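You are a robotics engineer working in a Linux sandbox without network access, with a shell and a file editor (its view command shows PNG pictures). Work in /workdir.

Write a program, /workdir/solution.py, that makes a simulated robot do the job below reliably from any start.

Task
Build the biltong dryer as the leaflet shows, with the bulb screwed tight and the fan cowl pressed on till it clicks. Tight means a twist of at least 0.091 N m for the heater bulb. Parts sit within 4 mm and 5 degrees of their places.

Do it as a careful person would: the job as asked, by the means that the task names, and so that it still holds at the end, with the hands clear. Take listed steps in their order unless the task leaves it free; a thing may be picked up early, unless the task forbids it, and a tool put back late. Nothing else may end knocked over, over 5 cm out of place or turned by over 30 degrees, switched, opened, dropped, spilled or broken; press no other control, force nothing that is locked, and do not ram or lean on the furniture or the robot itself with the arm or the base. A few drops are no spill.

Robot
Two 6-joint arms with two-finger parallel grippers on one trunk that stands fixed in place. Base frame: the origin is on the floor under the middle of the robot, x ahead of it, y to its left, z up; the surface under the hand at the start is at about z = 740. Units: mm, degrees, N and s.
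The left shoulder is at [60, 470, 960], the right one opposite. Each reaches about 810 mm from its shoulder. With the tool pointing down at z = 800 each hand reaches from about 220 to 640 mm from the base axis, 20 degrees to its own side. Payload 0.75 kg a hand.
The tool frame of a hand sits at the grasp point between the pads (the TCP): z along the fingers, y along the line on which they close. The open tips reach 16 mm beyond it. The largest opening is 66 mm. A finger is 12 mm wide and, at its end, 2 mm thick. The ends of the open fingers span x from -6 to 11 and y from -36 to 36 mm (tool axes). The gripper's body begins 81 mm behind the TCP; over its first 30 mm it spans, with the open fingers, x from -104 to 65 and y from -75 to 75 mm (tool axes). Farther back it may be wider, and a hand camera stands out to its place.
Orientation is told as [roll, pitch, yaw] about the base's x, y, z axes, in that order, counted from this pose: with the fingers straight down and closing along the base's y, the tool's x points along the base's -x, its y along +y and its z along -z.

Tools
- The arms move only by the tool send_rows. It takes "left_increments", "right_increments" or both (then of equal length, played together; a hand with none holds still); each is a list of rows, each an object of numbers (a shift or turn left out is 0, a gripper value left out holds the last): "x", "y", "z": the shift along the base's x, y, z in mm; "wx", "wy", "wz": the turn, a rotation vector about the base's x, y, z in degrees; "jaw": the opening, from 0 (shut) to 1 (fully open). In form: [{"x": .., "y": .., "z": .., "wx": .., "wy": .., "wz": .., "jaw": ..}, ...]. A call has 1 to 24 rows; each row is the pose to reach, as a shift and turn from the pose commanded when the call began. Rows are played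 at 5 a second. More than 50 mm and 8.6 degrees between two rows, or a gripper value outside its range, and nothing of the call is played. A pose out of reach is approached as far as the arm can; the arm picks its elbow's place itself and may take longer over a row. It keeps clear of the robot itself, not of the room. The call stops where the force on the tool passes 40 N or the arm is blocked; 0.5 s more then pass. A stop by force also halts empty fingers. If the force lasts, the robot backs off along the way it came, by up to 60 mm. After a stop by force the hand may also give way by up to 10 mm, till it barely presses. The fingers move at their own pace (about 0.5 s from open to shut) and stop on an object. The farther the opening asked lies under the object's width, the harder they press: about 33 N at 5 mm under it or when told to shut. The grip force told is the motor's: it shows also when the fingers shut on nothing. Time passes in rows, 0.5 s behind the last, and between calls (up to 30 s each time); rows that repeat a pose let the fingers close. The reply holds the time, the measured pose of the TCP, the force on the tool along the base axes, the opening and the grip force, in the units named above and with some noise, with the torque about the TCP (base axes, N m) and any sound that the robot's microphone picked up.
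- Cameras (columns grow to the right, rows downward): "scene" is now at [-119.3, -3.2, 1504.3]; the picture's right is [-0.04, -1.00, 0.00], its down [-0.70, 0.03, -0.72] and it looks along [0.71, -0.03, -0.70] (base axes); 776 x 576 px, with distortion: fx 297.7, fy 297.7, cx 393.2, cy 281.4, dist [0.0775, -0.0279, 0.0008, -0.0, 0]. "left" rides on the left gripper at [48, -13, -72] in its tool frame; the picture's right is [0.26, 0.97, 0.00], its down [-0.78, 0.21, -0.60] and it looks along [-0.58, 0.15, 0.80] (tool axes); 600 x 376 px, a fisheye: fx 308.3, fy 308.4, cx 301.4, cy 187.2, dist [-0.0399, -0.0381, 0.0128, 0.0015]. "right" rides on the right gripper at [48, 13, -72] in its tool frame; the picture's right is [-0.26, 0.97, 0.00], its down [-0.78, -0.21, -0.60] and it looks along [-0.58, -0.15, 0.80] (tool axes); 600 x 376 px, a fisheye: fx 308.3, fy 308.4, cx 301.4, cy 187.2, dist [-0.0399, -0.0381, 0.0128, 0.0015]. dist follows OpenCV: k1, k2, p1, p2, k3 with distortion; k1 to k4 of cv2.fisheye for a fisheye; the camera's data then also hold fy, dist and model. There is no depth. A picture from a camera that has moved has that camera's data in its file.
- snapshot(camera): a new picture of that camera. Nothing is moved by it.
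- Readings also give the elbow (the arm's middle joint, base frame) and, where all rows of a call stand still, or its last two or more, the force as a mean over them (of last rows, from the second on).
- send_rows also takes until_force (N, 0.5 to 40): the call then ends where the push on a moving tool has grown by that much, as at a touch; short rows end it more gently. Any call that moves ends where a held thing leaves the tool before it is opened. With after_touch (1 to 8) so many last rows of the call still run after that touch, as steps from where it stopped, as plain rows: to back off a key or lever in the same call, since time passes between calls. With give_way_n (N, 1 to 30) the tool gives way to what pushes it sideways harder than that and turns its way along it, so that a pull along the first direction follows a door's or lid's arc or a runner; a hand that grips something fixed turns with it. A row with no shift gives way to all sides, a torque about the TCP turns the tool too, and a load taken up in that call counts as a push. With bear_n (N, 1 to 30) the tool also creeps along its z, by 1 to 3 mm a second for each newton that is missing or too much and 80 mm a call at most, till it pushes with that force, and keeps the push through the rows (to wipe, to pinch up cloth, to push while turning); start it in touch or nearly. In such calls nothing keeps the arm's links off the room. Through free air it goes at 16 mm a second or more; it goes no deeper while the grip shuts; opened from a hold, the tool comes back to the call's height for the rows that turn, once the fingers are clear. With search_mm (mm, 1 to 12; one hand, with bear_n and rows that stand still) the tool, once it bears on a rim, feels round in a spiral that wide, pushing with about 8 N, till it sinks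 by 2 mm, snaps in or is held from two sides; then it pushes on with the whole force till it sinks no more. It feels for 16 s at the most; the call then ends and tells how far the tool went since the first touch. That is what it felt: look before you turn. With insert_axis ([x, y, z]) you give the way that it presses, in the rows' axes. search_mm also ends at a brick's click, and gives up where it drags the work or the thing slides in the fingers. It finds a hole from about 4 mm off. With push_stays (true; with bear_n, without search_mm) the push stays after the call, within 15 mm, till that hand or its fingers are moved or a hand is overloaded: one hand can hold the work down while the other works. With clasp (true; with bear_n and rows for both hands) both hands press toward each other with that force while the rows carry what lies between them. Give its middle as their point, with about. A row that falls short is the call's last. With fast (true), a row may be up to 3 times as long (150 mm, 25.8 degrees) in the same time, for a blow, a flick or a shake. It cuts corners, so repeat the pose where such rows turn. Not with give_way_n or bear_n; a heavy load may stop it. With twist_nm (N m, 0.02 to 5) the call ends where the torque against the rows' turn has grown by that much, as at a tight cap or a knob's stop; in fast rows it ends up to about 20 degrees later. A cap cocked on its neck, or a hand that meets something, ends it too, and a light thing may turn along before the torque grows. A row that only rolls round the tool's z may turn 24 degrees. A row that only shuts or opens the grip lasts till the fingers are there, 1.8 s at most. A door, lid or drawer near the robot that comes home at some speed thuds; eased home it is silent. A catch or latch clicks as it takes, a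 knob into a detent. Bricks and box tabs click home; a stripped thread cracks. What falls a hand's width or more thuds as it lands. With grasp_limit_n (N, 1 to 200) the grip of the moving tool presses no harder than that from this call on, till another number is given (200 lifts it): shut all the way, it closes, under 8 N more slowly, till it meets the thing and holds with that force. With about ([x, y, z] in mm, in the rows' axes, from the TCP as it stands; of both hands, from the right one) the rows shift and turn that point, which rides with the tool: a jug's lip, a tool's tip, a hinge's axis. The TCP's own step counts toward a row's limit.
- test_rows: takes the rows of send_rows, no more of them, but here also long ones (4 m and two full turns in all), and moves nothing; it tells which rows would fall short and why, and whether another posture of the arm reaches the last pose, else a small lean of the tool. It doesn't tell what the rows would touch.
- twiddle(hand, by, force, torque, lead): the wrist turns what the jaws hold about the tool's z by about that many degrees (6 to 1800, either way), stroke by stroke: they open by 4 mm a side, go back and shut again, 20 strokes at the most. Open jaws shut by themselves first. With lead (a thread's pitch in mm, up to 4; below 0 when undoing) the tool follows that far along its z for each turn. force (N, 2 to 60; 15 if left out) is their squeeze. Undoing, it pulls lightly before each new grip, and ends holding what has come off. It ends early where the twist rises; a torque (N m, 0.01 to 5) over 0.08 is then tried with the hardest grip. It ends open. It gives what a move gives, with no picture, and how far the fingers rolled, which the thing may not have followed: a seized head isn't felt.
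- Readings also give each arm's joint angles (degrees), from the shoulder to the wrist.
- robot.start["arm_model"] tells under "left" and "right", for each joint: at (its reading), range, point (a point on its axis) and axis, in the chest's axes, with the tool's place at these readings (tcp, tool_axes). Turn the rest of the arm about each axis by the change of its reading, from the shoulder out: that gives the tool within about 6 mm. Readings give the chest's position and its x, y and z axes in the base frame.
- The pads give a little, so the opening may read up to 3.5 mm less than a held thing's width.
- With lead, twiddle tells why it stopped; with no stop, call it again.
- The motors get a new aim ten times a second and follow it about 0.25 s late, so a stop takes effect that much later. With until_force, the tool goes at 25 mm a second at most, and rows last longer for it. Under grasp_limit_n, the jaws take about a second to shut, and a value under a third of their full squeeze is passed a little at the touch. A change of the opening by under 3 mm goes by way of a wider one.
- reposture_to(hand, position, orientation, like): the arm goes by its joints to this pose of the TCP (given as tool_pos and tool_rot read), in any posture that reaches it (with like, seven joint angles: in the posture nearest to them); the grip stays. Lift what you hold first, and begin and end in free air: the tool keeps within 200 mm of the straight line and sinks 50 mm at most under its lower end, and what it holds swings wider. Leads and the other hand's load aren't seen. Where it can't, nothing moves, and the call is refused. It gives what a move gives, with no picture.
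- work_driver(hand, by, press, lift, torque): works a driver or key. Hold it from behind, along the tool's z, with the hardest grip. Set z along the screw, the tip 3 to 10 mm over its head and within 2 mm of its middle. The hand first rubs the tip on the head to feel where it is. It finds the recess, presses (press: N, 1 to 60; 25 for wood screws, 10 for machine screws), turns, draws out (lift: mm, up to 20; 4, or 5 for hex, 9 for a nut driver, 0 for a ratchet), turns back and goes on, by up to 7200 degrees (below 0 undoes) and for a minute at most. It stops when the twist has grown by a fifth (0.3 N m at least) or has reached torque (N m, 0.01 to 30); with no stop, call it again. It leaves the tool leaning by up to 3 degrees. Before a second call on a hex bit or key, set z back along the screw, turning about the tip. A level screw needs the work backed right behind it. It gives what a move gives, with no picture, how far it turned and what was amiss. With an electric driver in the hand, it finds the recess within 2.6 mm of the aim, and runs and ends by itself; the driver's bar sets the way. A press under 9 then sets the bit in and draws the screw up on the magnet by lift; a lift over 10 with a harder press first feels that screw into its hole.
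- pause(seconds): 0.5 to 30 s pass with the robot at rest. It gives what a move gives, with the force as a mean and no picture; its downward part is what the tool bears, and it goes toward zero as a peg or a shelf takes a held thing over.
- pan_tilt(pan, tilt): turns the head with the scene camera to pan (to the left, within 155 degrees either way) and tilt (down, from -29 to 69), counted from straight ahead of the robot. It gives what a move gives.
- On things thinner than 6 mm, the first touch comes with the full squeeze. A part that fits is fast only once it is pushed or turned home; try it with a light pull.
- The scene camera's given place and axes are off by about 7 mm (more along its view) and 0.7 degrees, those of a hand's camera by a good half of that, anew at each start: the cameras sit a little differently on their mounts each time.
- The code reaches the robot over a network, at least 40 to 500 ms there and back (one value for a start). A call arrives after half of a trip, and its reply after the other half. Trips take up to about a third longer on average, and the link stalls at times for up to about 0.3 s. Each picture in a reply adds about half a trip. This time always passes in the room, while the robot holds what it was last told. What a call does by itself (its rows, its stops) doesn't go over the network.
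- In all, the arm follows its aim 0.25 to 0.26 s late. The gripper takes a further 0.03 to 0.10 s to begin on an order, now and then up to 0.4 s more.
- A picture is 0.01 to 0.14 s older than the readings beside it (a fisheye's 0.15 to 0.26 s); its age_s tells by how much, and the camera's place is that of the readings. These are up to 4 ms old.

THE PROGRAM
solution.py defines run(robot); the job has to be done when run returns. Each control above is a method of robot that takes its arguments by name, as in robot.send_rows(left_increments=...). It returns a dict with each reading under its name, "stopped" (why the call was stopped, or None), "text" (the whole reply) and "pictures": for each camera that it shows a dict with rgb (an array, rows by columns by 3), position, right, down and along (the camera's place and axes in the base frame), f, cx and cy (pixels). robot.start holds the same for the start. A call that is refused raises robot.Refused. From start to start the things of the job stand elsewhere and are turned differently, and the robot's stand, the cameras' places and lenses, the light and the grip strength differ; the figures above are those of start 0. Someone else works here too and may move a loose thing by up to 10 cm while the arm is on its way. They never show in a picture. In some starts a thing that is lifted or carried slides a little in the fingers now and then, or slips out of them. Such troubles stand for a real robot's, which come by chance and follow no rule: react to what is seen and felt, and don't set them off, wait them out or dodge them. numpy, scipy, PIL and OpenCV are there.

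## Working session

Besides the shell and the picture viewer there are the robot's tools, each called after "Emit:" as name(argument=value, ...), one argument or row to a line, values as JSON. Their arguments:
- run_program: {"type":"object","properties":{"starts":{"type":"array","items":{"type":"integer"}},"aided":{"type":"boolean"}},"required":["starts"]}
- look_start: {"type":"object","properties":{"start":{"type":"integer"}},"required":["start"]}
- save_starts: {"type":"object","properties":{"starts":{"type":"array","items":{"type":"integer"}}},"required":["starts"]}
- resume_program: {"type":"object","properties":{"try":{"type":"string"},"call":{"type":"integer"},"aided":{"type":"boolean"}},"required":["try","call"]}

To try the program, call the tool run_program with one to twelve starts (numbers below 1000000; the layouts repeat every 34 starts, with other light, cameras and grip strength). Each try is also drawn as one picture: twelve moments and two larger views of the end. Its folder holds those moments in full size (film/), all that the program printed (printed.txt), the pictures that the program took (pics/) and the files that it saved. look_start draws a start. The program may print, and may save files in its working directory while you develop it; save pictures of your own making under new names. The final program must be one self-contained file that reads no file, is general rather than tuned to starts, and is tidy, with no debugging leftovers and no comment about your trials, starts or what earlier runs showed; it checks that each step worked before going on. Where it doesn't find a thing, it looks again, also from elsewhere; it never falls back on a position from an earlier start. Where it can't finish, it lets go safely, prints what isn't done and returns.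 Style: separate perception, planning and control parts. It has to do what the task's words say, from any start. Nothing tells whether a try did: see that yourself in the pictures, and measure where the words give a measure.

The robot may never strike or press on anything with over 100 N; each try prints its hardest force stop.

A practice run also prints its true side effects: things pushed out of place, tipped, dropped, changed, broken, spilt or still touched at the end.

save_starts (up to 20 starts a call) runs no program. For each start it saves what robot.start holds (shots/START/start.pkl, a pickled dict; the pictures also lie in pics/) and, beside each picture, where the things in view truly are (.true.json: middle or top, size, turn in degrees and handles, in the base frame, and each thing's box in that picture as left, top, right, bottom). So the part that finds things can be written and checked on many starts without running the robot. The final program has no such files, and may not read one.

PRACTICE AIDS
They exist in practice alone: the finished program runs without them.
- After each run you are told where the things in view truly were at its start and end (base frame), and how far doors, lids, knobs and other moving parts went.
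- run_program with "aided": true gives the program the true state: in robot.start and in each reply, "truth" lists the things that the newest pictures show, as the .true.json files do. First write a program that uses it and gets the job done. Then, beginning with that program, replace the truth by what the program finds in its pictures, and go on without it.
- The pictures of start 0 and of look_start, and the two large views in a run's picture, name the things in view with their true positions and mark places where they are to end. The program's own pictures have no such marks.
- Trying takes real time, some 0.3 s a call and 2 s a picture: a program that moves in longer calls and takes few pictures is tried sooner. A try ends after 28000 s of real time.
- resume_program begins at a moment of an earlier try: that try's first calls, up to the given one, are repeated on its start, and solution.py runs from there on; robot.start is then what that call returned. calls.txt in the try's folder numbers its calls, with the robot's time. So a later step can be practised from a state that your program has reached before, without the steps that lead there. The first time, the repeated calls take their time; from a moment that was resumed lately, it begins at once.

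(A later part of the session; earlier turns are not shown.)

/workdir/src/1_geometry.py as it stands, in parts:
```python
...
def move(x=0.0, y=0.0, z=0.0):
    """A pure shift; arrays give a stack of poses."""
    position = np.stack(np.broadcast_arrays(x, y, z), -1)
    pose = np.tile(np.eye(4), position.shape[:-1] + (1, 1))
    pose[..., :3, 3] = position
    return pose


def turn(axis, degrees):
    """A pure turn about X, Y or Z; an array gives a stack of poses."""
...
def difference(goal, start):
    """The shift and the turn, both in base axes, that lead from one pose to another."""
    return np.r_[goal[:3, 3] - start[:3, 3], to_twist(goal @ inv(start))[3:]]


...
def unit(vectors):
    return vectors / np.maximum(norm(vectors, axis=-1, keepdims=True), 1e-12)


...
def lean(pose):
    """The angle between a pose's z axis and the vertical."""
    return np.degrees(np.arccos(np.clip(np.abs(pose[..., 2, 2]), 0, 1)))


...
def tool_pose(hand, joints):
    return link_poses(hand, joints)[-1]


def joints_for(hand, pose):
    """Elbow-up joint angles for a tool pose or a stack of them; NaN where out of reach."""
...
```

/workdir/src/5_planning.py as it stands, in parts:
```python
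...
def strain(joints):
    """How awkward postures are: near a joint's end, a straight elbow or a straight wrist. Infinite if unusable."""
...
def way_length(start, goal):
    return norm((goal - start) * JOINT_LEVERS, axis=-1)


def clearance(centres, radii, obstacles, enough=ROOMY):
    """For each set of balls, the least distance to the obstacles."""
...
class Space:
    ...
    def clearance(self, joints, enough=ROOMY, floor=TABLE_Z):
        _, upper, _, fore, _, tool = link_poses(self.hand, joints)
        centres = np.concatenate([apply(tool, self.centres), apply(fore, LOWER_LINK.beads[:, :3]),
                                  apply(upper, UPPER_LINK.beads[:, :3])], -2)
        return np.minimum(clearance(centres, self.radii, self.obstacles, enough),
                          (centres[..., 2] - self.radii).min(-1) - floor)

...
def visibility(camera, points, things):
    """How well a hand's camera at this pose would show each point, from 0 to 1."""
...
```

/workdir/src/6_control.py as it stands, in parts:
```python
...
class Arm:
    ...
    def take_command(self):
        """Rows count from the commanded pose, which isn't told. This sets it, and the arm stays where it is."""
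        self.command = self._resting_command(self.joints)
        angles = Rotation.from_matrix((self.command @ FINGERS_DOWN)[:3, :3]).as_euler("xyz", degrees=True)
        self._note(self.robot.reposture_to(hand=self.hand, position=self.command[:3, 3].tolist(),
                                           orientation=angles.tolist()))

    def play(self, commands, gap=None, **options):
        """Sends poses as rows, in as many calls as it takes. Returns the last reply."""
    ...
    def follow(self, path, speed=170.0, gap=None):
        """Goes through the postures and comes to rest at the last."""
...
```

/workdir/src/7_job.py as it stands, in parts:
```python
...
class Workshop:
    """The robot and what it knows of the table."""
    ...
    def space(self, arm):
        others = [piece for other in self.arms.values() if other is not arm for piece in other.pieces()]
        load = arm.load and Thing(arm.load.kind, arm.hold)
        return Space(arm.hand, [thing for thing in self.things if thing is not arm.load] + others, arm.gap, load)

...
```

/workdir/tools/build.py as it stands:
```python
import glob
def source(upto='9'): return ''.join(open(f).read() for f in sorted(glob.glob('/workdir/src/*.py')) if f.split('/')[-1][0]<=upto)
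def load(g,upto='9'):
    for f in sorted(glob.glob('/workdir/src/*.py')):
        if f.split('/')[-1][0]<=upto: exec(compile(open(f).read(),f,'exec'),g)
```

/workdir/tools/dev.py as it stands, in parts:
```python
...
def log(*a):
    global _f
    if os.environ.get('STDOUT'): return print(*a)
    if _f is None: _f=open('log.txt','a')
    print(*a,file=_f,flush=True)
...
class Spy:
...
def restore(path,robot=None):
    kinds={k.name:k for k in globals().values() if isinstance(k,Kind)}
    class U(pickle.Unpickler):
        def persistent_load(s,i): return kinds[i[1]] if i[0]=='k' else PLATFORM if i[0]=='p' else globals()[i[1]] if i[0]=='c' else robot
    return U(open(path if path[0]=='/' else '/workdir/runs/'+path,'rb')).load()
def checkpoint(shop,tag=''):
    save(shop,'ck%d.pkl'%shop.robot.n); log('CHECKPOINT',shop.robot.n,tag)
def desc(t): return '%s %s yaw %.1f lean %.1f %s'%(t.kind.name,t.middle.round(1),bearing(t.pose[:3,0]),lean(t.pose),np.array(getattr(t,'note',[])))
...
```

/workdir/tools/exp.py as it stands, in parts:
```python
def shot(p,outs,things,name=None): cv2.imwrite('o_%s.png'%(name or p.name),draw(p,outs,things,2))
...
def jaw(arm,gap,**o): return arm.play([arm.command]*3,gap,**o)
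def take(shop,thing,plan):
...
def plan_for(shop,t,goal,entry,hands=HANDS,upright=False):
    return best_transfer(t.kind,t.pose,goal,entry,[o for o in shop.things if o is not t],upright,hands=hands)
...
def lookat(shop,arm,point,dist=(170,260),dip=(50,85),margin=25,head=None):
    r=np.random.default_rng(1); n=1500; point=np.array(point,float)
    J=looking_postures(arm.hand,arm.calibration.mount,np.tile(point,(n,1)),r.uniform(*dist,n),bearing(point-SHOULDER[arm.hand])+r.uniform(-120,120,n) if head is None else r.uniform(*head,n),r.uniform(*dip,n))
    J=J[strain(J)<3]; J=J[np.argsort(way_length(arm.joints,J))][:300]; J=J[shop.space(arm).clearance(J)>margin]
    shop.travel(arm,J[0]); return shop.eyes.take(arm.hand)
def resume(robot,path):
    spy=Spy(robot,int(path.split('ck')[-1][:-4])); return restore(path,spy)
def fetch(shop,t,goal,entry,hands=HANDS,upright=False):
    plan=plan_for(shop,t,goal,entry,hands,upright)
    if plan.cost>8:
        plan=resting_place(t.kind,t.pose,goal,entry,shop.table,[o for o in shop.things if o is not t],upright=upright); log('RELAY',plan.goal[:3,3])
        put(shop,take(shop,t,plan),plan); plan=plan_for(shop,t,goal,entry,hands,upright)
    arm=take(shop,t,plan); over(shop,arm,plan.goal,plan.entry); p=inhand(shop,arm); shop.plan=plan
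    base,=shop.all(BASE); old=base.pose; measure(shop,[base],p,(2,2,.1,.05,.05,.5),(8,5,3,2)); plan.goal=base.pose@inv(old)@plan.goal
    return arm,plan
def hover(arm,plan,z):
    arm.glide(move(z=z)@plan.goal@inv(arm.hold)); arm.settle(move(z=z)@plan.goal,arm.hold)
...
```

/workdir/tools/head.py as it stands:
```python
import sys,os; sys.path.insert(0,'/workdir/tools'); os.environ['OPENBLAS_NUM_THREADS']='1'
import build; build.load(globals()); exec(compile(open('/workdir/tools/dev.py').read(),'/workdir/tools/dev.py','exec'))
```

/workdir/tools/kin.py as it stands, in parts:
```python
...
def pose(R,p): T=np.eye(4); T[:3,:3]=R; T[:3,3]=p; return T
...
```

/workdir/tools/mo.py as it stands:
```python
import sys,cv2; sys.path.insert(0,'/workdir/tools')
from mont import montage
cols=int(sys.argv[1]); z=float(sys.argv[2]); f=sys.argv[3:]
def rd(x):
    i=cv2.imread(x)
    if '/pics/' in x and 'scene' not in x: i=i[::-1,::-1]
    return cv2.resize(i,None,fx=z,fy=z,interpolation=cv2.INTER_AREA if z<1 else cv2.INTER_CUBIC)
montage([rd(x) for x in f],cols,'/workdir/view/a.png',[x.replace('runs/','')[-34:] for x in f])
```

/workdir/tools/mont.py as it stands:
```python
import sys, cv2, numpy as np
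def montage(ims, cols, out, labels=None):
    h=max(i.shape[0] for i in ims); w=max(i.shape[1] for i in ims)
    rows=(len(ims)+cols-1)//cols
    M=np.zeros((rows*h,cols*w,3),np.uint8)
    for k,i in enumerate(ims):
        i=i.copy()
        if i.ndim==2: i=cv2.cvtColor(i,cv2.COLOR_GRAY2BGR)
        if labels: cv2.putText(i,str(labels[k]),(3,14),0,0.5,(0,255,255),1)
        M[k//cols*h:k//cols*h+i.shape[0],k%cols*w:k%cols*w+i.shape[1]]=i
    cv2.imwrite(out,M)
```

```bash
cd /workdir; grep -E "^(Q|R)" runs/017_start0/log.txt | tr -s ' '
```

```text
Q tiny0.001_1 5.6 [-0.04 1.23 1.18 -0.25 -0.56 -0.34] [-0.9 -2.5 -4.7]
Q tiny0.001_1 6.3 [-0.04 1.23 1.18 -0.25 -0.56 -0.34] [-1.1 -2.4 -4.5]
Q tiny0.001_1 7.1 [-0.04 1.19 1.24 -0.25 -0.58 -0.33] [-0.7 -2.5 -4.4]
Q tiny0.001_1 7.9 [-0.04 1.18 1.28 -0.25 -0.61 -0.34] [-0.8 -2.4 -4.2]
Q zero 8.7 [-0.03 1.15 1.34 -0.25 -0.64 -0.34] [-0.5 -1.7 -3.7]
Q tiny0.001_8 10.9 [-0.01 1.23 1.17 -0.32 -0.49 -0.33] [-0.2 -1.6 -2.9]
Q tiny0.001_8 13.1 [-0.02 1.2 1.22 -0.32 -0.51 -0.34] [-0.3 -0.9 -2.3]
Q tiny0.001_8 15.3 [-0.03 0.98 1.59 -0.33 -0.8 -0.38] [ 0. -0.5 -1.9]
Q tiny0.001_8 17.5 [-0.05 0.99 1.55 -0.33 -0.76 -0.39] [-0.4 -0. -1.4]
Q zero 18.3 [-0.05 1. 1.51 -0.33 -0.74 -0.39] [-0.3 -0.5 -1.6]
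Q tiny0.03_1 19.1 [-0.04 0.99 1.5 -0.33 -0.71 -0.38] [-0.3 -0.6 -1.6]
Q tiny0.03_1 19.9 [-0.04 1. 1.47 -0.32 -0.69 -0.37] [ 0.1 -0.1 -1.1]
Q tiny0.03_1 20.7 [-0.04 1. 1.47 -0.32 -0.69 -0.37] [-0.2 -0.4 -1.4]
Q tiny0.03_1 21.5 [-0.04 1.01 1.43 -0.32 -0.66 -0.37] [-0.2 -0.4 -1.3]
Q zero 22.3 [-0.05 1.04 1.37 -0.32 -0.63 -0.37] [-0.1 -0.1 -1.3]
Q tiny0.03_8 24.5 [-0.05 1.03 1.35 -0.32 -0.6 -0.37] [ 0. -0.3 -1.2]
Q tiny0.03_8 26.6 [-0.05 1.04 1.31 -0.32 -0.57 -0.36] [-0.5 -0.1 -1.1]
Q tiny0.03_8 28.8 [-0.03 0.93 1.52 -0.39 -0.74 -0.39] [-0.2 0.1 -0.8]
Q tiny0.03_8 31.0 [-0.04 0.97 1.43 -0.39 -0.69 -0.38] [-0.5 -0. -0.8]
Q zero 31.8 [-0.04 0.97 1.43 -0.39 -0.69 -0.38] [ 0.4 0. -0.8]
Q tiny0.3_1 32.6 [-0.04 0.98 1.39 -0.39 -0.66 -0.38] [-0.6 -1.3 -2.7]
Q tiny0.3_1 33.4 [-0.03 0.94 1.45 -0.39 -0.69 -0.38] [-0.7 -1.2 -2.4]
Q tiny0.3_1 34.2 [-0.03 0.88 1.56 -0.39 -0.74 -0.39] [0.3 3.5 4. ]
Q tiny0.3_1 35.0 [-0.03 0.87 1.41 -0.38 -0.58 -0.35] [0.2 1.1 1.1]
Q zero 35.7 [-0.03 0.88 1.37 -0.38 -0.55 -0.35] [-0.8 -0. -0.4]
Q tiny0.3_8 37.9 [-0. 0.92 1.26 -0.37 -0.48 -0.31] [0.3 2.1 2.2]
Q tiny0.3_8 40.1 [ 0.01 0.79 1.44 -0.39 -0.66 -0.41] [-0.3 -0.2 -0.5]
Q tiny0.3_8 42.3 [ 0.01 0.83 1.35 -0.38 -0.61 -0.39] [-0.8 0.4 -0.1]
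Q tiny0.3_8 44.5 [ 0.02 0.86 1.27 -0.38 -0.57 -0.37] [-0.4 -1.2 -2. ]
Q zero 45.3 [ 0.04 0.86 1.27 -0.37 -0.57 -0.36] [-0.2 -1.7 -2.4]
Q roll 46.1 [ 0.04 0.85 1.31 -0.37 -0.6 -0.36] [-0.7 -1.4 -2.2]
Q roll 46.9 [ 0.04 0.82 1.37 -0.38 -0.63 -0.36] [-0.9 -1.8 -3.4]
Q roll 47.7 [ 0.04 0.82 1.37 -0.38 -0.63 -0.36] [-0.9 -2. -3.3]
Q roll 48.5 [ 0.04 0.82 1.37 -0.38 -0.63 -0.36] [0.2 0.9 0.3]
Q pitch 49.3 [ 0.06 0.87 0.87 -0.42 0.03 -0.29] [0.7 3.8 6. ]
Q pitch 50.1 [ 0.03 0.84 0.73 -0.33 -0.01 -0.25] [0.7 3.8 5.8]
Q pitch 50.9 [ 0.06 0.83 0.24 -0.35 0.12 -0.16] [1. 4.2 7. ]
Q pitch 51.6 [ 0.06 0.84 0.2 -0.35 0.14 -0.15] [-0.5 -1.1 -1. ]
Q rp0_0.10 52.4 [ 0.07 0.82 0.29 -0.35 0.08 -0.15] [-0.5 -1.2 -1. ]
Q rp0_0.20 53.2 [ 0.1 0.84 0.24 -0.35 0.1 -0.12] [0.4 1.7 3.5]
Q rp0_0.30 54.0 [ 0.16 0.81 0.32 -0.34 0.04 -0.07] [-0.5 -3.2 -3.3]
Q rp0_0.40 54.9 [ 0.25 0.86 0.22 -0.38 0.12 0.11] [0. 0.1 0.8]
Q rp0_0.50 55.6 [ 0.31 0.96 0.08 -0.31 0.24 0.11] [-0.2 -0.1 0.1]
Q rp0_0.35 56.4 [ 0.34 1.04 -0.1 -0.29 0.34 0.16] [-0.2 -0.3 0.6]
Q rp0_0.20 57.2 [ 0.34 1.04 -0.1 -0.29 0.34 0.16] [0.8 1.1 2.1]
Q rp0_0.05 58.0 [ 0.26 1.01 -0.02 -0.29 0.28 0.17] [1.1 2.2 3.8]
Q rp0_-0.10 58.8 [ 0.13 0.93 0.09 -0.24 0.2 0.06] [1.2 2.7 4.7]
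Q rp0_-0.25 59.6 [-0.03 0.96 0.08 -0.31 0.11 0.07] [-0.3 -1.5 -1.2]
Q rp0_0.00 60.4 [-0.11 1.05 0.02 -0.1 0.03 0.07] [0.5 1.4 2.7]
Q rp2_0.19 61.1 [-0.12 0.86 0.86 -0.06 -0.27 0.06] [-0.7 -3.1 -4.7]
Q rp2_0.38 61.9 [-0.11 0.97 0.73 -0.06 -0.26 0.08] [-0.7 -3.7 -4.8]
Q rp2_0.56 62.7 [-0.12 0.85 0.97 -0.01 0.12 0.07] [1.2 3.8 6.4]
Q rp2_0.75 63.7 [-0.09 0.97 0.84 -0.02 0.14 0. ] [-0.8 -3.2 -4.2]
Q rp2_0.94 64.5 [-0.09 0.88 1.52 -0.09 -0.27 -0.22] [-0.5 -4. -5. ]
Q rp2_1.12 65.3 [-0.05 0.9 1.52 -0.3 -0.25 -0.17] [-0.4 0.4 0.2]
Q rp2_1.31 66.1 [-0.07 0.87 1.86 -0.24 -0.22 -0.13] [0.1 1.7 2.2]
Q rp2_1.50 66.9 [-0.07 0.85 1.89 -0.24 -0.22 -0.12] [-0.3 1.8 2.5]
Q rp2_1.22 67.7 [-0.04 0.94 1.71 -0.3 -0.08 -0.11] [-0.6 -0.7 -0.6]
Q rp2_0.94 68.5 [-0.02 0.97 1.33 -0.27 0.13 -0.01] [0.7 4.3 6.6]
Q rp2_0.66 69.3 [-0.03 1.05 0.82 -0.01 0.22 0.06] [-0.2 0. 0.9]
Q rp2_0.38 70.1 [-0.06 1. 0.65 -0.15 0.15 0.01] [ 0.1 -0.7 -0.3]
Q rp2_0.09 70.8 [-0.05 1.03 0.6 -0.15 0.17 0.02] [0.5 2.5 3.9]
Q rp2_-0.19 71.7 [-0.02 1. 0.29 -0.19 -0.11 -0.01] [ 0.1 -1.6 -1.9]
Q rp2_-0.47 72.5 [-0. 0.98 0.05 -0.17 -0. 0.06] [0.9 4.9 6.8]
Q rp2_-0.75 73.3 [-0.01 1.01 -0.69 -0.12 0.42 0.09] [0.1 0.2 1.3]
Q rp2_0.00 74.1 [-0.01 0.95 -0.48 -0.13 0.28 0.06] [-0.1 -3.3 -3.5]
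```

```bash
cd /workdir; cat > solution.py <<'EOF'
exec(open('/workdir/tools/head.py').read()); exec(open('/workdir/tools/exp.py').read())
def run(robot):
    shop=Workshop(Spy(robot)); arm=shop.arms['left']
    for a in shop.arms.values(): a.take_command()
    arm.follow([arm.joints,joints_for('left',move(380,140,900)@FINGERS_DOWN)])
    q=joints_for('left',arm.command); log('Q',q)
    for j,amp,n in ((0,.6,8),(2,1.5,10),(1,2.2,10),(5,2,4)):
        for s in np.r_[np.linspace(0,amp,n+1)[1:],np.linspace(amp,-amp*.7,n+1)[1:],0]:
            c=q+np.eye(6)[j]*s
            arm.play([tool_pose('left',c)]*2); log('R',j,round(s,2),arm.reading-q)
    for g in (30,60,30,60,55,60): arm.play([arm.command]*2,g); log('R jaw',g,arm.reading-q)
EOF
```

```text
(no output)
```

Emit:
run_program(
  starts=[0],
  aided=true,
)

```text
start 0: the program ran to its end; ended at 81 s after 77 calls; force stops 0; side effects: none; picture: runs/018_start0/film.png
truly, at the start (base frame, mm): dryer base middle [495.0, 11.0, 765.0], turned -88.0 degrees; corner post middle [585.0, -200.0, 845.0], turned -90.0 degrees; corner post middle [585.0, -260.0, 845.0], turned -90.0 degrees; corner post middle [585.0, -320.0, 845.0], turned -90.0 degrees; corner post middle [585.0, -380.0, 845.0], turned -90.0 degrees; notched pane middle [649.0, 240.0, 837.0], turned -80.0 degrees; mesh panel middle [571.0, 226.0, 837.0], turned -80.0 degrees; notched pane middle [689.0, 247.0, 837.0], turned -80.0 degrees; mesh panel middle [610.0, 233.0, 837.0], turned -80.0 degrees; hanging rod middle [648.0, -123.0, 745.0], turned 85.0 degrees; hanging rod middle [524.0, -183.0, 745.0], turned 92.0 degrees; hanging rod middle [368.0, -274.0, 745.0], turned 105.0 degrees; bulb shield middle [416.0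, -459.0, 773.0], turned -170.0 degrees; drip dish middle [335.0, -81.0, 749.0], turned -174.0 degrees; drip dish middle [331.0, -333.0, 749.0], turned -14.0 degrees; dryer lid middle [387.0, 274.0, 754.0], turned -95.0 degrees
truly, at the end (base frame, mm): dryer base middle [495.0, 11.0, 765.0], turned -88.0 degrees; corner post middle [585.0, -200.0, 845.0], turned -90.0 degrees; corner post middle [585.0, -260.0, 845.0], turned -90.0 degrees; corner post middle [585.0, -320.0, 845.0], turned -90.0 degrees; corner post middle [585.0, -380.0, 845.0], turned -90.0 degrees; notched pane middle [649.0, 240.0, 837.0], turned -80.0 degrees; mesh panel middle [571.0, 226.0, 837.0], turned -80.0 degrees; notched pane middle [689.0, 247.0, 837.0], turned -80.0 degrees; mesh panel middle [610.0, 233.0, 837.0], turned -80.0 degrees; hanging rod middle [648.0, -123.0, 745.0], turned 85.0 degrees; hanging rod middle [524.0, -183.0, 745.0], turned 92.0 degrees; hanging rod middle [368.0, -274.0, 745.0], turned 105.0 degrees; bulb shield middle [416.0, -459.0, 773.0], turned -170.0 degrees; drip dish middle [335.0, -81.0, 749.0], turned -174.0 degrees; drip dish middle [331.0, -333.0, 749.0], turned -14.0 degrees; dryer lid middle [387.0, 274.0, 754.0], turned -95.0 degrees
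```

```bash
cd /workdir; grep -E "^(Q|R)" runs/018_start0/log.txt | tr -s ' '
```

```text
Q [45.88 23.41 85.71 0. 68.95 45.88]
R 0 0.08 [ 0.05 1.26 0.84 -0.23 -0.38 0.33]
R 0 0.15 [ 0.03 1.23 0.8 0.07 -0.31 -0.09]
R 0 0.22 [ 0.04 1.24 0.71 0.07 -0.23 -0.09]
R 0 0.3 [ 0.05 1.16 0.82 0.07 -0.41 -0.08]
R 0 0.38 [ 0.07 1.19 0.71 0.07 -0.33 -0.06]
R 0 0.45 [ 0.16 1.19 0.7 0.07 -0.31 -0.07]
R 0 0.52 [ 0.26 1.2 0.7 0.07 -0.32 -0.07]
R 0 0.6 [ 0.34 1.2 0.66 0.07 -0.28 -0.09]
R 0 0.47 [ 0.31 1.19 0.68 0.07 -0.29 -0.11]
R 0 0.34 [ 0.27 1.14 0.72 0.15 -0.35 -0.18]
R 0 0.22 [ 0.22 1.2 0.58 0.15 -0.27 -0.13]
R 0 0.09 [ 0.2 1.21 0.52 0.15 -0.22 -0.15]
R 0 -0.04 [ 0.07 1.16 0.57 0.14 -0.22 -0.08]
R 0 -0.17 [-0.05 1.13 0.57 0.15 -0.05 -0.1 ]
R 0 -0.29 [-0.17 1.15 0.5 0.15 0. -0.12]
R 0 -0.42 [-0.31 1.12 0.52 0.07 -0.07 -0.14]
R 0 0.0 [-0.22 1.15 0.51 0.15 -0.02 -0.07]
R 2 0.15 [-0.12 1.1 0.57 0.07 -0.1 0.06]
R 2 0.3 [-0.03 1.18 0.45 0.15 0.02 0.12]
R 2 0.45 [ 0.02 1.2 0.44 -0.16 0.02 0.27]
R 2 0.6 [ 0.03 1.17 0.52 -0.16 -0.04 0.18]
R 2 0.75 [ 0.05 1.12 0.92 -0.23 -0.17 0.23]
R 2 0.9 [-0.01 1.1 1.18 0.15 -0.22 0.03]
R 2 1.05 [ 0.03 1.12 1.3 -0.22 -0.27 0.22]
R 2 1.2 [ 0. 1.09 1.43 -0.15 -0.3 0.16]
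R 2 1.35 [ 0.05 1.1 1.77 0.01 -0.23 0.14]
R 2 1.5 [ 0.03 1.14 1.72 0.09 -0.16 0.09]
R 2 1.25 [ 0.02 1.13 1.74 0.09 -0.17 0.08]
R 2 0.99 [ 0.12 1.1 1.76 -0.13 -0.09 0.27]
R 2 0.74 [ 0.15 1.09 1.73 -0.21 -0.1 0.33]
R 2 0.48 [ 0.08 1.07 1.57 -0.14 -0.14 0.23]
R 2 0.23 [ 0.09 1.05 1.19 -0.15 -0.16 0.25]
R 2 -0.03 [ 0.09 1.08 1.07 -0.15 -0.08 0.24]
R 2 -0.29 [ 0.11 1.08 0.61 -0.15 0.1 0.26]
R 2 -0.54 [ 0.12 1. 0.35 -0.16 0.01 0.27]
R 2 -0.8 [ 0.11 1.07 -0.01 -0.17 0.16 0.26]
R 2 -1.05 [ 0.08 1.01 -0.26 -0.17 0.06 0.23]
R 2 0.0 [ 0.11 1.05 0.19 -0.17 -0.16 0.27]
R 1 0.22 [ 0.11 1.09 0.43 -0.16 -0.15 0.26]
R 1 0.44 [ 0.1 1.04 0.57 -0.16 -0.24 0.26]
R 1 0.66 [ 0.09 1.04 0.6 -0.16 -0.27 0.25]
R 1 0.88 [ 0.1 1.06 0.59 -0.16 -0.28 0.26]
R 1 1.1 [ 0. 1.27 0.55 0.07 -0.24 -0.02]
R 1 1.32 [ 0. 1.32 0.58 -0.23 -0.18 0.19]
R 1 1.54 [ 0. 1.85 0.48 -0.22 0.09 0.18]
R 1 1.76 [ 0.01 1.87 0.47 -0.22 0.08 0.19]
R 1 1.98 [ 0.01 2. 0.4 -0.22 0.02 0.19]
R 1 2.2 [ 0.02 2.41 0.49 -0.21 -0.05 0.2 ]
R 1 1.83 [ 0.02 2.43 0.45 -0.21 0.11 0.09]
R 1 1.45 [ 0.02 2.45 0.43 -0.21 0.12 0.1 ]
R 1 1.08 [ 0.06 2.43 0.5 -0.29 -0.29 0.17]
R 1 0.7 [ 0.03 2.42 0.47 -0.21 -0.04 0.11]
R 1 0.33 [ 0.03 2.39 0.47 -0.21 -0.14 0.11]
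R 1 -0.04 [ 0.07 2.32 0.5 -0.21 0.04 0.14]
R 1 -0.42 [ 0.07 2.06 0.4 -0.22 -0.18 0.15]
R 1 -0.79 [ 0.05 1.87 0.42 -0.22 -0.14 0.13]
R 1 -1.17 [ 0.13 1.61 0.33 -0.3 0.14 0.24]
R 1 -1.54 [ 0.05 1.07 0.36 -0.24 0.01 0.13]
R 1 0.0 [ 0. 1.08 0.29 -0.08 0.07 0.03]
R 5 0.5 [ 0.04 1.04 0.3 -0.16 0.02 0.39]
R 5 1.0 [ 0.04 1.07 0.26 -0.17 0.04 0.8 ]
R 5 1.5 [ 0.02 1.05 0.3 -0.17 0.03 1.38]
R 5 2.0 [ 0.02 1.07 0.29 -0.18 0.02 1.98]
R 5 1.15 [ 0.02 1.06 0.32 -0.17 -0.01 1.38]
R 5 0.3 [ 0.02 1.06 0.32 -0.17 -0.01 0.58]
R 5 -0.55 [ 0.01 1.08 0.31 -0.16 -0.02 -0.34]
R 5 -1.4 [ 0.01 1.03 0.41 -0.15 -0.21 -1.14]
R 5 0.0 [ 0.02 1.01 0.45 -0.16 -0.24 -0.13]
R jaw 30 [ 0.04 0.99 0.54 -0.16 -0.3 -0.1 ]
R jaw 60 [ 0.04 0.98 0.56 -0.16 -0.31 -0.11]
R jaw 30 [ 0.04 0.98 0.57 -0.16 -0.32 -0.11]
R jaw 60 [ 0.04 0.97 0.59 -0.16 -0.33 -0.1 ]
R jaw 55 [ 0.04 0.96 0.62 -0.16 -0.36 -0.11]
R jaw 60 [ 0.04 0.96 0.62 -0.16 -0.36 -0.11]
```

```bash
cd /workdir; cat > /tmp/a.py <<'EOF'
exec(open('/workdir/tools/head.py').read()); exec(open('/workdir/tools/exp.py').read())
for ck in ('009_start0/ck39','009_start7/ck33','009_start6/ck42','009_start2/ck36'):
    shop=restore(ck+'.pkl'); base,=shop.all(BASE); print(ck,desc(base))
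    for t in shop.all(POST):
        print(desc(t),[(p.hand[0],round(p.cost,1),round(lean(p.grip))) for p in (plan_for(shop,t,base.pose@move(x,y,10),35) for x,y,_ in SOCKETS)])
    for t in shop.all(MESH):
        print(desc(t),[(p.hand[0],round(p.cost,1),round(lean(p.grip))) for p in (plan_for(shop,t,base.pose@move(x,0,DECK)@turn(Z,90),185) for x in(-90,90))])
    for t in shop.all(PANE):
        print(desc(t),[(p.hand[0],round(p.cost,1),round(lean(p.grip))) for p in (plan_for(shop,t,base.pose@move(0,x,DECK),185) for x in(-55,55))])
EOF
STDOUT=1 python /tmp/a.py | sed 's/np.float64//g'
```

```text
009_start0/ck39 base [494.5   9.8 763.9] yaw 91.7 lean 0.0 [0.7  0.96]
post [ 585.2 -381.2  844.9] yaw 90.0 lean 0.1 [] [('r', (0.6), 30), ('r', (0.1), 10), ('l', (inf), 90), ('r', (1.2), 50)]
post [ 585.1 -321.2  844.8] yaw 90.0 lean 0.1 [] [('r', (0.6), 30), ('r', (0.1), 10), ('l', (inf), 90), ('r', (2.0), 50)]
post [ 585.1 -261.2  844.8] yaw 90.0 lean 0.1 [] [('r', (0.6), 30), ('r', (0.1), 10), ('l', (inf), 90), ('r', (2.1), 70)]
post [ 585.1 -201.2  844.7] yaw 90.0 lean 0.1 [] [('r', (0.5), 30), ('r', (0.2), 20), ('l', (inf), 90), ('r', (1.6), 50)]
mesh panel [570.  225.7 836. ] yaw -80.1 lean 0.1 [] [('l', (inf), 60), ('l', (1.0), 30)]
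mesh panel [609.4 232.6 836. ] yaw -80.1 lean 0.1 [] [('l', (inf), 60), ('l', (1.3), 40)]
notched pane [648.9 239.5 836.1] yaw -80.1 lean 0.1 [] [('l', (inf), 60), ('l', (3.4), 40)]
notched pane [688.3 246.3 836.1] yaw -80.1 lean 0.1 [] [('l', (inf), 60), ('l', (inf), 60)]
009_start7/ck33 base [476.3 155.8 763.8] yaw 90.2 lean 0.0 [0.76 0.91]
post [ 659.8 -215.1  844.9] yaw 101.4 lean 0.1 [] [('l', (inf), 90), ('r', (0.8), 40), ('l', (inf), 90), ('l', (inf), 90)]
post [ 647.9 -156.3  844.9] yaw 101.4 lean 0.1 [] [('l', (inf), 90), ('r', (0.7), 40), ('l', (inf), 90), ('l', (inf), 90)]
post [636.  -97.5 844.9] yaw 101.4 lean 0.1 [] [('l', (inf), 90), ('r', (1.0), 40), ('l', (inf), 90), ('l', (inf), 90)]
post [624.1 -38.7 844.9] yaw 101.4 lean 0.1 [] [('r', (3.3), 70), ('r', (1.5), 50), ('l', (inf), 90), ('l', (inf), 90)]
mesh panel [487.6 485.6 836.1] yaw -89.4 lean 0.0 [] [('l', (1.5), 40), ('l', (0.1), 10)]
mesh panel [527.6 486.  836. ] yaw -89.4 lean 0.0 [] [('l', (1.5), 40), ('l', (0.1), 10)]
notched pane [567.6 486.5 836. ] yaw -89.4 lean 0.0 [] [('l', (2.7), 40), ('l', (0.2), 10)]
notched pane [607.6 486.9 836. ] yaw -89.4 lean 0.0 [] [('l', (3.7), 40), ('l', (0.9), 10)]
009_start6/ck42 base [433.8 132.  763.9] yaw 91.5 lean 0.0 [0.76 0.93]
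post [ 604.2 -268.2  844.9] yaw 102.4 lean 0.1 [] [('r', (2.8), 80), ('r', (0.4), 30), ('l', (inf), 90), ('r', (4.3), 80)]
post [ 591.3 -209.6  844.9] yaw 102.4 lean 0.1 [] [('r', (2.6), 40), ('r', (0.4), 30), ('l', (inf), 90), ('r', (4.2), 80)]
post [ 578.4 -151.   844.9] yaw 102.4 lean 0.1 [] [('r', (2.3), 40), ('r', (0.4), 30), ('l', (inf), 90), ('r', (4.2), 80)]
post [565.5 -92.4 844.8] yaw 102.4 lean 0.1 [] [('r', (1.7), 50), ('r', (0.4), 30), ('l', (inf), 90), ('r', (4.2), 80)]
mesh panel [447.7 410.  836.1] yaw -82.6 lean 0.0 [] [('l', (1.5), 40), ('l', (0.0), 10)]
mesh panel [487.4 415.1 836.1] yaw -82.6 lean 0.0 [] [('l', (1.5), 40), ('l', (0.0), 10)]
notched pane [527.  420.3 836.2] yaw -82.6 lean 0.0 [] [('l', (1.4), 30), ('l', (0.1), 10)]
notched pane [566.7 425.4 836.2] yaw -82.6 lean 0.0 [] [('l', (1.4), 30), ('l', (0.1), 10)]
009_start2/ck36 base [658.4 199.  763.8] yaw 101.5 lean 0.0 [0.51 0.92]
post [ 546.6 -223.5  844.9] yaw 91.1 lean 0.1 [] [('l', (inf), 90), ('l', (inf), 90), ('l', (inf), 90), ('l', (inf), 90)]
post [ 545.4 -163.5  844.9] yaw 91.1 lean 0.1 [] [('l', (inf), 90), ('l', (inf), 90), ('l', (inf), 90), ('l', (inf), 90)]
post [ 544.3 -103.5  844.8] yaw 91.1 lean 0.1 [] [('l', (inf), 90), ('l', (inf), 90), ('l', (inf), 90), ('l', (inf), 90)]
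post [543.1 -43.5 844.8] yaw 91.1 lean 0.1 [] [('l', (inf), 90), ('l', (2.4), 70), ('l', (2.7), 70), ('l', (2.4), 70)]
mesh panel [514.3 464.5 836. ] yaw -93.0 lean 0.0 [] [('l', (inf), 60), ('l', (1.5), 40)]
mesh panel [554.2 462.3 836.1] yaw -93.0 lean 0.0 [] [('l', (inf), 60), ('l', (1.5), 40)]
notched pane [594.2 460.2 836.1] yaw -93.0 lean 0.0 [] [('l', (inf), 60), ('l', (5.3), 50)]
notched pane [634.1 458.1 836.1] yaw -93.0 lean 0.0 [] [('l', (inf), 60), ('l', (inf), 60)]
```

```bash
cd /workdir; cat > solution.py <<'EOF'
exec(open('/workdir/tools/head.py').read()); exec(open('/workdir/tools/exp.py').read())
def run(robot):
    shop=resume(robot,'009_start0/ck39.pkl')
    base,=shop.all(BASE); post=shop.all(POST)[3]; x,y,_=SOCKETS[1]
    arm,plan=fetch(shop,post,base.pose@move(x,y,10),35)
    l=shop.arms['left']; p=lookat(shop,l,plan.goal[:3,3]+[0,0,30],(150,220),(25,45)); shot(p,[],[base,post])
    hover(arm,plan,26); shot(shop.eyes.take('left'),[],[base,post]); shot(shop.eyes.take('right'),[],[base,post])
    checkpoint(shop)
    rep=arm.play([arm.command]*3,bear_n=12,search_mm=4,insert_axis=[0,0,-1]); log(difference(arm.load.pose,plan.goal))
    shot(shop.eyes.take('left'),[],[base,post]); checkpoint(shop)
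    arm.play([arm.command]*3); log(difference(arm.load.pose,plan.goal))
    jaw(arm,30); shot(shop.eyes.take('left'),[],[base,post])
EOF
```

```text
(no output)
```

Emit:
resume_program(
  try="009_start0",
  call=39,
  aided=true,
)

```text
start 0: the program crashed; ended at 119 s after 9 calls; force stops 0; side effects: bd post0 is still touched; picture: runs/019_start0/film.png
truly, at the start (base frame, mm): dryer base middle [495.0, 11.0, 765.0], turned -88.0 degrees; corner post middle [585.0, -200.0, 845.0], turned -90.0 degrees; corner post middle [585.0, -260.0, 845.0], turned -90.0 degrees; corner post middle [585.0, -320.0, 845.0], turned -90.0 degrees; corner post middle [585.0, -380.0, 845.0], turned -90.0 degrees; notched pane middle [649.0, 240.0, 837.0], turned -80.0 degrees; mesh panel middle [571.0, 226.0, 837.0], turned -80.0 degrees; notched pane middle [689.0, 247.0, 837.0], turned -80.0 degrees; mesh panel middle [610.0, 233.0, 837.0], turned -80.0 degrees; hanging rod middle [648.0, -123.0, 745.0], turned 85.0 degrees; hanging rod middle [524.0, -183.0, 745.0], turned 92.0 degrees; hanging rod middle [368.0, -274.0, 745.0], turned 105.0 degrees; bulb shield middle [416.0, -459.0, 773.0], turned -170.0 degrees; drip dish middle [335.0, -81.0, 749.0], turned -174.0 degrees; drip dish middle [331.0, -333.0, 749.0], turned -14.0 degrees; dryer lid middle [387.0, 274.0, 754.0], turned -95.0 degrees
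truly, at the end (base frame, mm): dryer base middle [495.0, 11.0, 765.0], turned -88.0 degrees; corner post middle [442.0, -80.0, 884.0], turned -88.0 degrees; corner post middle [585.0, -260.0, 845.0], turned -90.0 degrees; corner post middle [585.0, -320.0, 845.0], turned -90.0 degrees; corner post middle [585.0, -380.0, 845.0], turned -90.0 degrees; notched pane middle [649.0, 240.0, 837.0], turned -80.0 degrees; mesh panel middle [571.0, 226.0, 837.0], turned -80.0 degrees; notched pane middle [689.0, 247.0, 837.0], turned -80.0 degrees; mesh panel middle [610.0, 233.0, 837.0], turned -80.0 degrees; hanging rod middle [648.0, -123.0, 745.0], turned 85.0 degrees; hanging rod middle [524.0, -183.0, 745.0], turned 92.0 degrees; hanging rod middle [368.0, -274.0, 745.0], turned 105.0 degrees; bulb shield middle [416.0, -459.0, 773.0], turned -170.0 degrees; drip dish middle [335.0, -81.0, 749.0], turned -174.0 degrees; drip dish middle [331.0, -333.0, 749.0], turned -14.0 degrees; dryer lid middle [387.0, 274.0, 754.0], turned -95.0 degrees
Traceback (most recent call last):
  File "solution.py", line 6, in run
    l=shop.arms['left']; p=lookat(shop,l,plan.goal[:3,3]+[0,0,30],(150,220),(25,45)); shot(p,[],[base,post])
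                           ~~~~~~^^^^^^^^^^^^^^^^^^^^^^^^^^^^^^^^^^^^^^^^^^^^^^^^^^^
  File "<string>", line 53, in lookat
IndexError: index 0 is out of bounds for axis 0 with size 0
```

```bash
cd /workdir; cut -c1-300 runs/019_start0/log.txt | tr -s ' '; python tools/mo.py 3 0.55 $(ls -tr runs/019_start0/o_*png)
```

```text
TAKE post [ 585.1 -201.2 844.7] yaw 90.0 lean 0.1 [] right cost 0.16772976289635644 tilt 19.999999999999993
#40 send r 14 cpu0.1 t104.5 [486.1, -316.9, 1043.1] F [-12.9, -5.7, -4.9] gap 66.1 
#41 send r 13 cpu0.0 t107.7 [558.2, -197.4, 979.6] F [14.2, 9.4, 4.0] gap 66.1 
#42 snapshot cpu0.0 {'camera': 'right'}
 measure post q 0.89 n 112 [ 0.53 -0.69 -0.01 0. 0. -0.24] sd [0.1 0.1 0.1 0.05 0.05 0.35]
#43 send r 13 cpu0.1 t111.2 [579.5, -198.8, 921.4] F [-1.4, -1.7, -1.8] gap 33.9 
 settle from [-0.89 -0.35 0.06 0.13 0.08 -0.05]
 settled [-0.89 -0.35 0.06 0.13 0.08 -0.05]
#44 send r 3 cpu0.0 t112.5 [579.8, -198.6, 921.6] F [5.0, 3.6, -0.9] gap 19.5 
 hold vs plan [-1.2 0.55 -0.27 0.04 -0.18 -0. ]
#45 send r 10 cpu0.0 t115.2 [582.8, -197.5, 961.9] F [0.7, 1.2, -1.5] gap 19.5 
#46 snapshot cpu0.0 {'camera': 'right'}
 measure post q 0.38 n 113 [ 0.1 -0.16 0.25 -0.17 -0.48 0.04] sd [0.61 0.41 0.3 0.78 1.25 0.49]
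#47 send r 12 cpu0.2 t118.4 [436.6, -80.2, 960.7] F [-8.7, -11.7, -6.3] gap 19.5 
#48 snapshot cpu0.0 {'camera': 'right'}
 measure post q 0.38 n 113 [-0.15 -0.23 0.32 -0.25 -0.88 0.28] sd [0.63 0.41 0.34 0.79 1.34 0.47]
 measure base q 0.76 n 139 [ 2.4 -1.82 0.1 -0.01 -0.03 0.17] sd [0.19 0.17 0.1 0.05 0.05 0.13]
```

View /workdir/view/a.png

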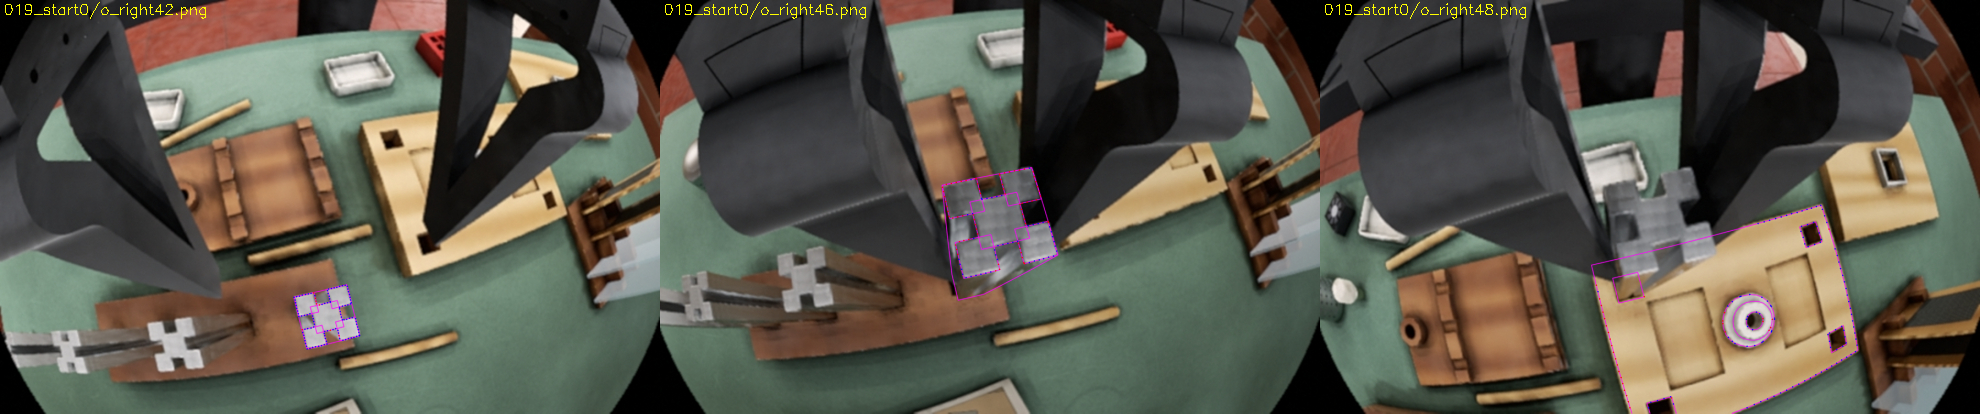

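```bash
cd /workdir; sed -i 's/(150,220),(25,45)/(170,300),(30,50)/' solution.py; python - <<'EOF'
import re
s=open('/workdir/tools/exp.py').read()
s=s.replace("n=1500; point","n=4000; point").replace("J=J[strain(J)<3]; J=J[np.argsort(way_length(arm.joints,J))][:300]; J=J[shop.space(arm).clearance(J)>margin]","J=J[strain(J)<3]; J=J[shop.space(arm).clearance(J)>margin]; C=tool_pose(arm.hand,J)@arm.calibration.mount\n    J=[J[i] for i in np.argsort(norm(C[:,:3,3]-point,axis=1))[:100] if visibility(C[i],point[None]+25*unit(C[i,:3,3]-point),shop.space(arm).obstacles)[0]>0]")
open('/workdir/tools/exp.py','w').write(s)
EOF
```

```text
(no output)
```

Emit:
resume_program(
  try="009_start0",
  call=39,
  aided=true,
)

```text
start 0: the program ran to its end; ended at 152 s after 22 calls; force stops 0; side effects: bd post0 is still touched; picture: runs/020_start0/film.png
truly, at the start (base frame, mm): dryer base middle [495.0, 11.0, 765.0], turned -88.0 degrees; corner post middle [585.0, -200.0, 845.0], turned -90.0 degrees; corner post middle [585.0, -260.0, 845.0], turned -90.0 degrees; corner post middle [585.0, -320.0, 845.0], turned -90.0 degrees; corner post middle [585.0, -380.0, 845.0], turned -90.0 degrees; notched pane middle [649.0, 240.0, 837.0], turned -80.0 degrees; mesh panel middle [571.0, 226.0, 837.0], turned -80.0 degrees; notched pane middle [689.0, 247.0, 837.0], turned -80.0 degrees; mesh panel middle [610.0, 233.0, 837.0], turned -80.0 degrees; hanging rod middle [648.0, -123.0, 745.0], turned 85.0 degrees; hanging rod middle [524.0, -183.0, 745.0], turned 92.0 degrees; hanging rod middle [368.0, -274.0, 745.0], turned 105.0 degrees; bulb shield middle [416.0, -459.0, 773.0], turned -170.0 degrees; drip dish middle [335.0, -81.0, 749.0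], turned -174.0 degrees; drip dish middle [331.0, -333.0, 749.0], turned -14.0 degrees; dryer lid middle [387.0, 274.0, 754.0], turned -95.0 degrees
truly, at the end (base frame, mm): dryer base middle [495.0, 11.0, 765.0], turned -88.0 degrees; corner post middle [441.0, -81.0, 867.0], turned -87.0 degrees; corner post middle [585.0, -260.0, 845.0], turned -90.0 degrees; corner post middle [585.0, -320.0, 845.0], turned -90.0 degrees; corner post middle [585.0, -380.0, 845.0], turned -90.0 degrees; notched pane middle [649.0, 240.0, 837.0], turned -80.0 degrees; mesh panel middle [571.0, 226.0, 837.0], turned -80.0 degrees; notched pane middle [689.0, 247.0, 837.0], turned -80.0 degrees; mesh panel middle [610.0, 233.0, 837.0], turned -80.0 degrees; hanging rod middle [648.0, -123.0, 745.0], turned 85.0 degrees; hanging rod middle [524.0, -183.0, 745.0], turned 92.0 degrees; hanging rod middle [368.0, -274.0, 745.0], turned 105.0 degrees; bulb shield middle [416.0, -459.0, 773.0], turned -170.0 degrees; drip dish middle [335.0, -81.0, 749.0], turned -174.0 degrees; drip dish middle [331.0, -333.0, 749.0], turned -14.0 degrees; dryer lid middle [387.0, 274.0, 754.0], turned -95.0 degrees
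```

```bash
cd /workdir; cut -c1-400 runs/020_start0/log.txt | tr -s ' ' | tail -n +14; python tools/mo.py 2 0.75 $(ls -tr runs/020_start0/o_*png | tail -4)
```

```text
#48 send r 10 cpu0.0 t119.1 [580.7, -197.8, 957.4] F [11.7, 7.2, 1.8] gap 19.7 
#49 snapshot cpu0.0 {'camera': 'right'}
 measure post q 0.38 n 113 [ 0.37 -0.11 0.24 0. 0.29 -0.4 ] sd [0.63 0.42 0.28 0.77 1.26 0.5 ]
#50 send r 12 cpu0.2 t122.4 [436.0, -79.8, 957.8] F [3.3, 5.3, -0.7] gap 19.7 
#51 snapshot cpu0.0 {'camera': 'right'}
 measure post q 0.36 n 113 [ 0.32 -0.24 0.54 0.08 0.41 -0.19] sd [0.65 0.43 0.35 0.8 1.33 0.49]
 measure base q 0.89 n 142 [ 0.93 -1.48 0.09 0. -0.02 0.07] sd [0.15 0.15 0.1 0.05 0.05 0.11]
#52 send l 24 cpu0.7 t128.6 [456.7, 69.7, 880.7] F [2.2, -2.6, -2.8] gap 66.5 
#53 snapshot cpu0.0 {'camera': 'left'}
#54 send r 7 cpu0.1 t130.8 [436.6, -79.8, 946.8] F [-7.1, -8.3, -6.7] gap 19.7 
 settle from [-0.18 -0.02 0.6 0.03 0.12 -0.07]
 settled [-0.18 -0.02 0.6 0.03 0.12 -0.07]
#55 snapshot cpu0.0 {'camera': 'left'}
#56 snapshot cpu0.1 {'camera': 'right'}
CHECKPOINT 56 
#57 send r 3 cpu0.1 t149.2 [436.4, -79.4, 939.1] F [-8.3, -7.8, 6.1] gap 19.7 {'bear_n': 12, 'search_mm': 4, 'insert_axis': [0, 0, -1]} ['the right tool went since the first touch: [-2.4, -1.6, -3.5]']
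[ 6.86 5.96 18.19 1.82 -2.43 0.56]
#58 snapshot cpu0.0 {'camera': 'left'}
CHECKPOINT 58 
#59 send r 3 cpu0.0 t150.5 [436.5, -79.3, 939.1] F [-7.5, -8.5, 5.8] gap 19.4 
[ 6.64 6.11 18.17 1.83 -2.32 0.76]
#60 send r 3 cpu0.0 t152.3 [436.5, -79.3, 939.3] F [-5.1, -7.4, -2.5] gap 29.6 
#61 snapshot cpu0.0 {'camera': 'left'}
```

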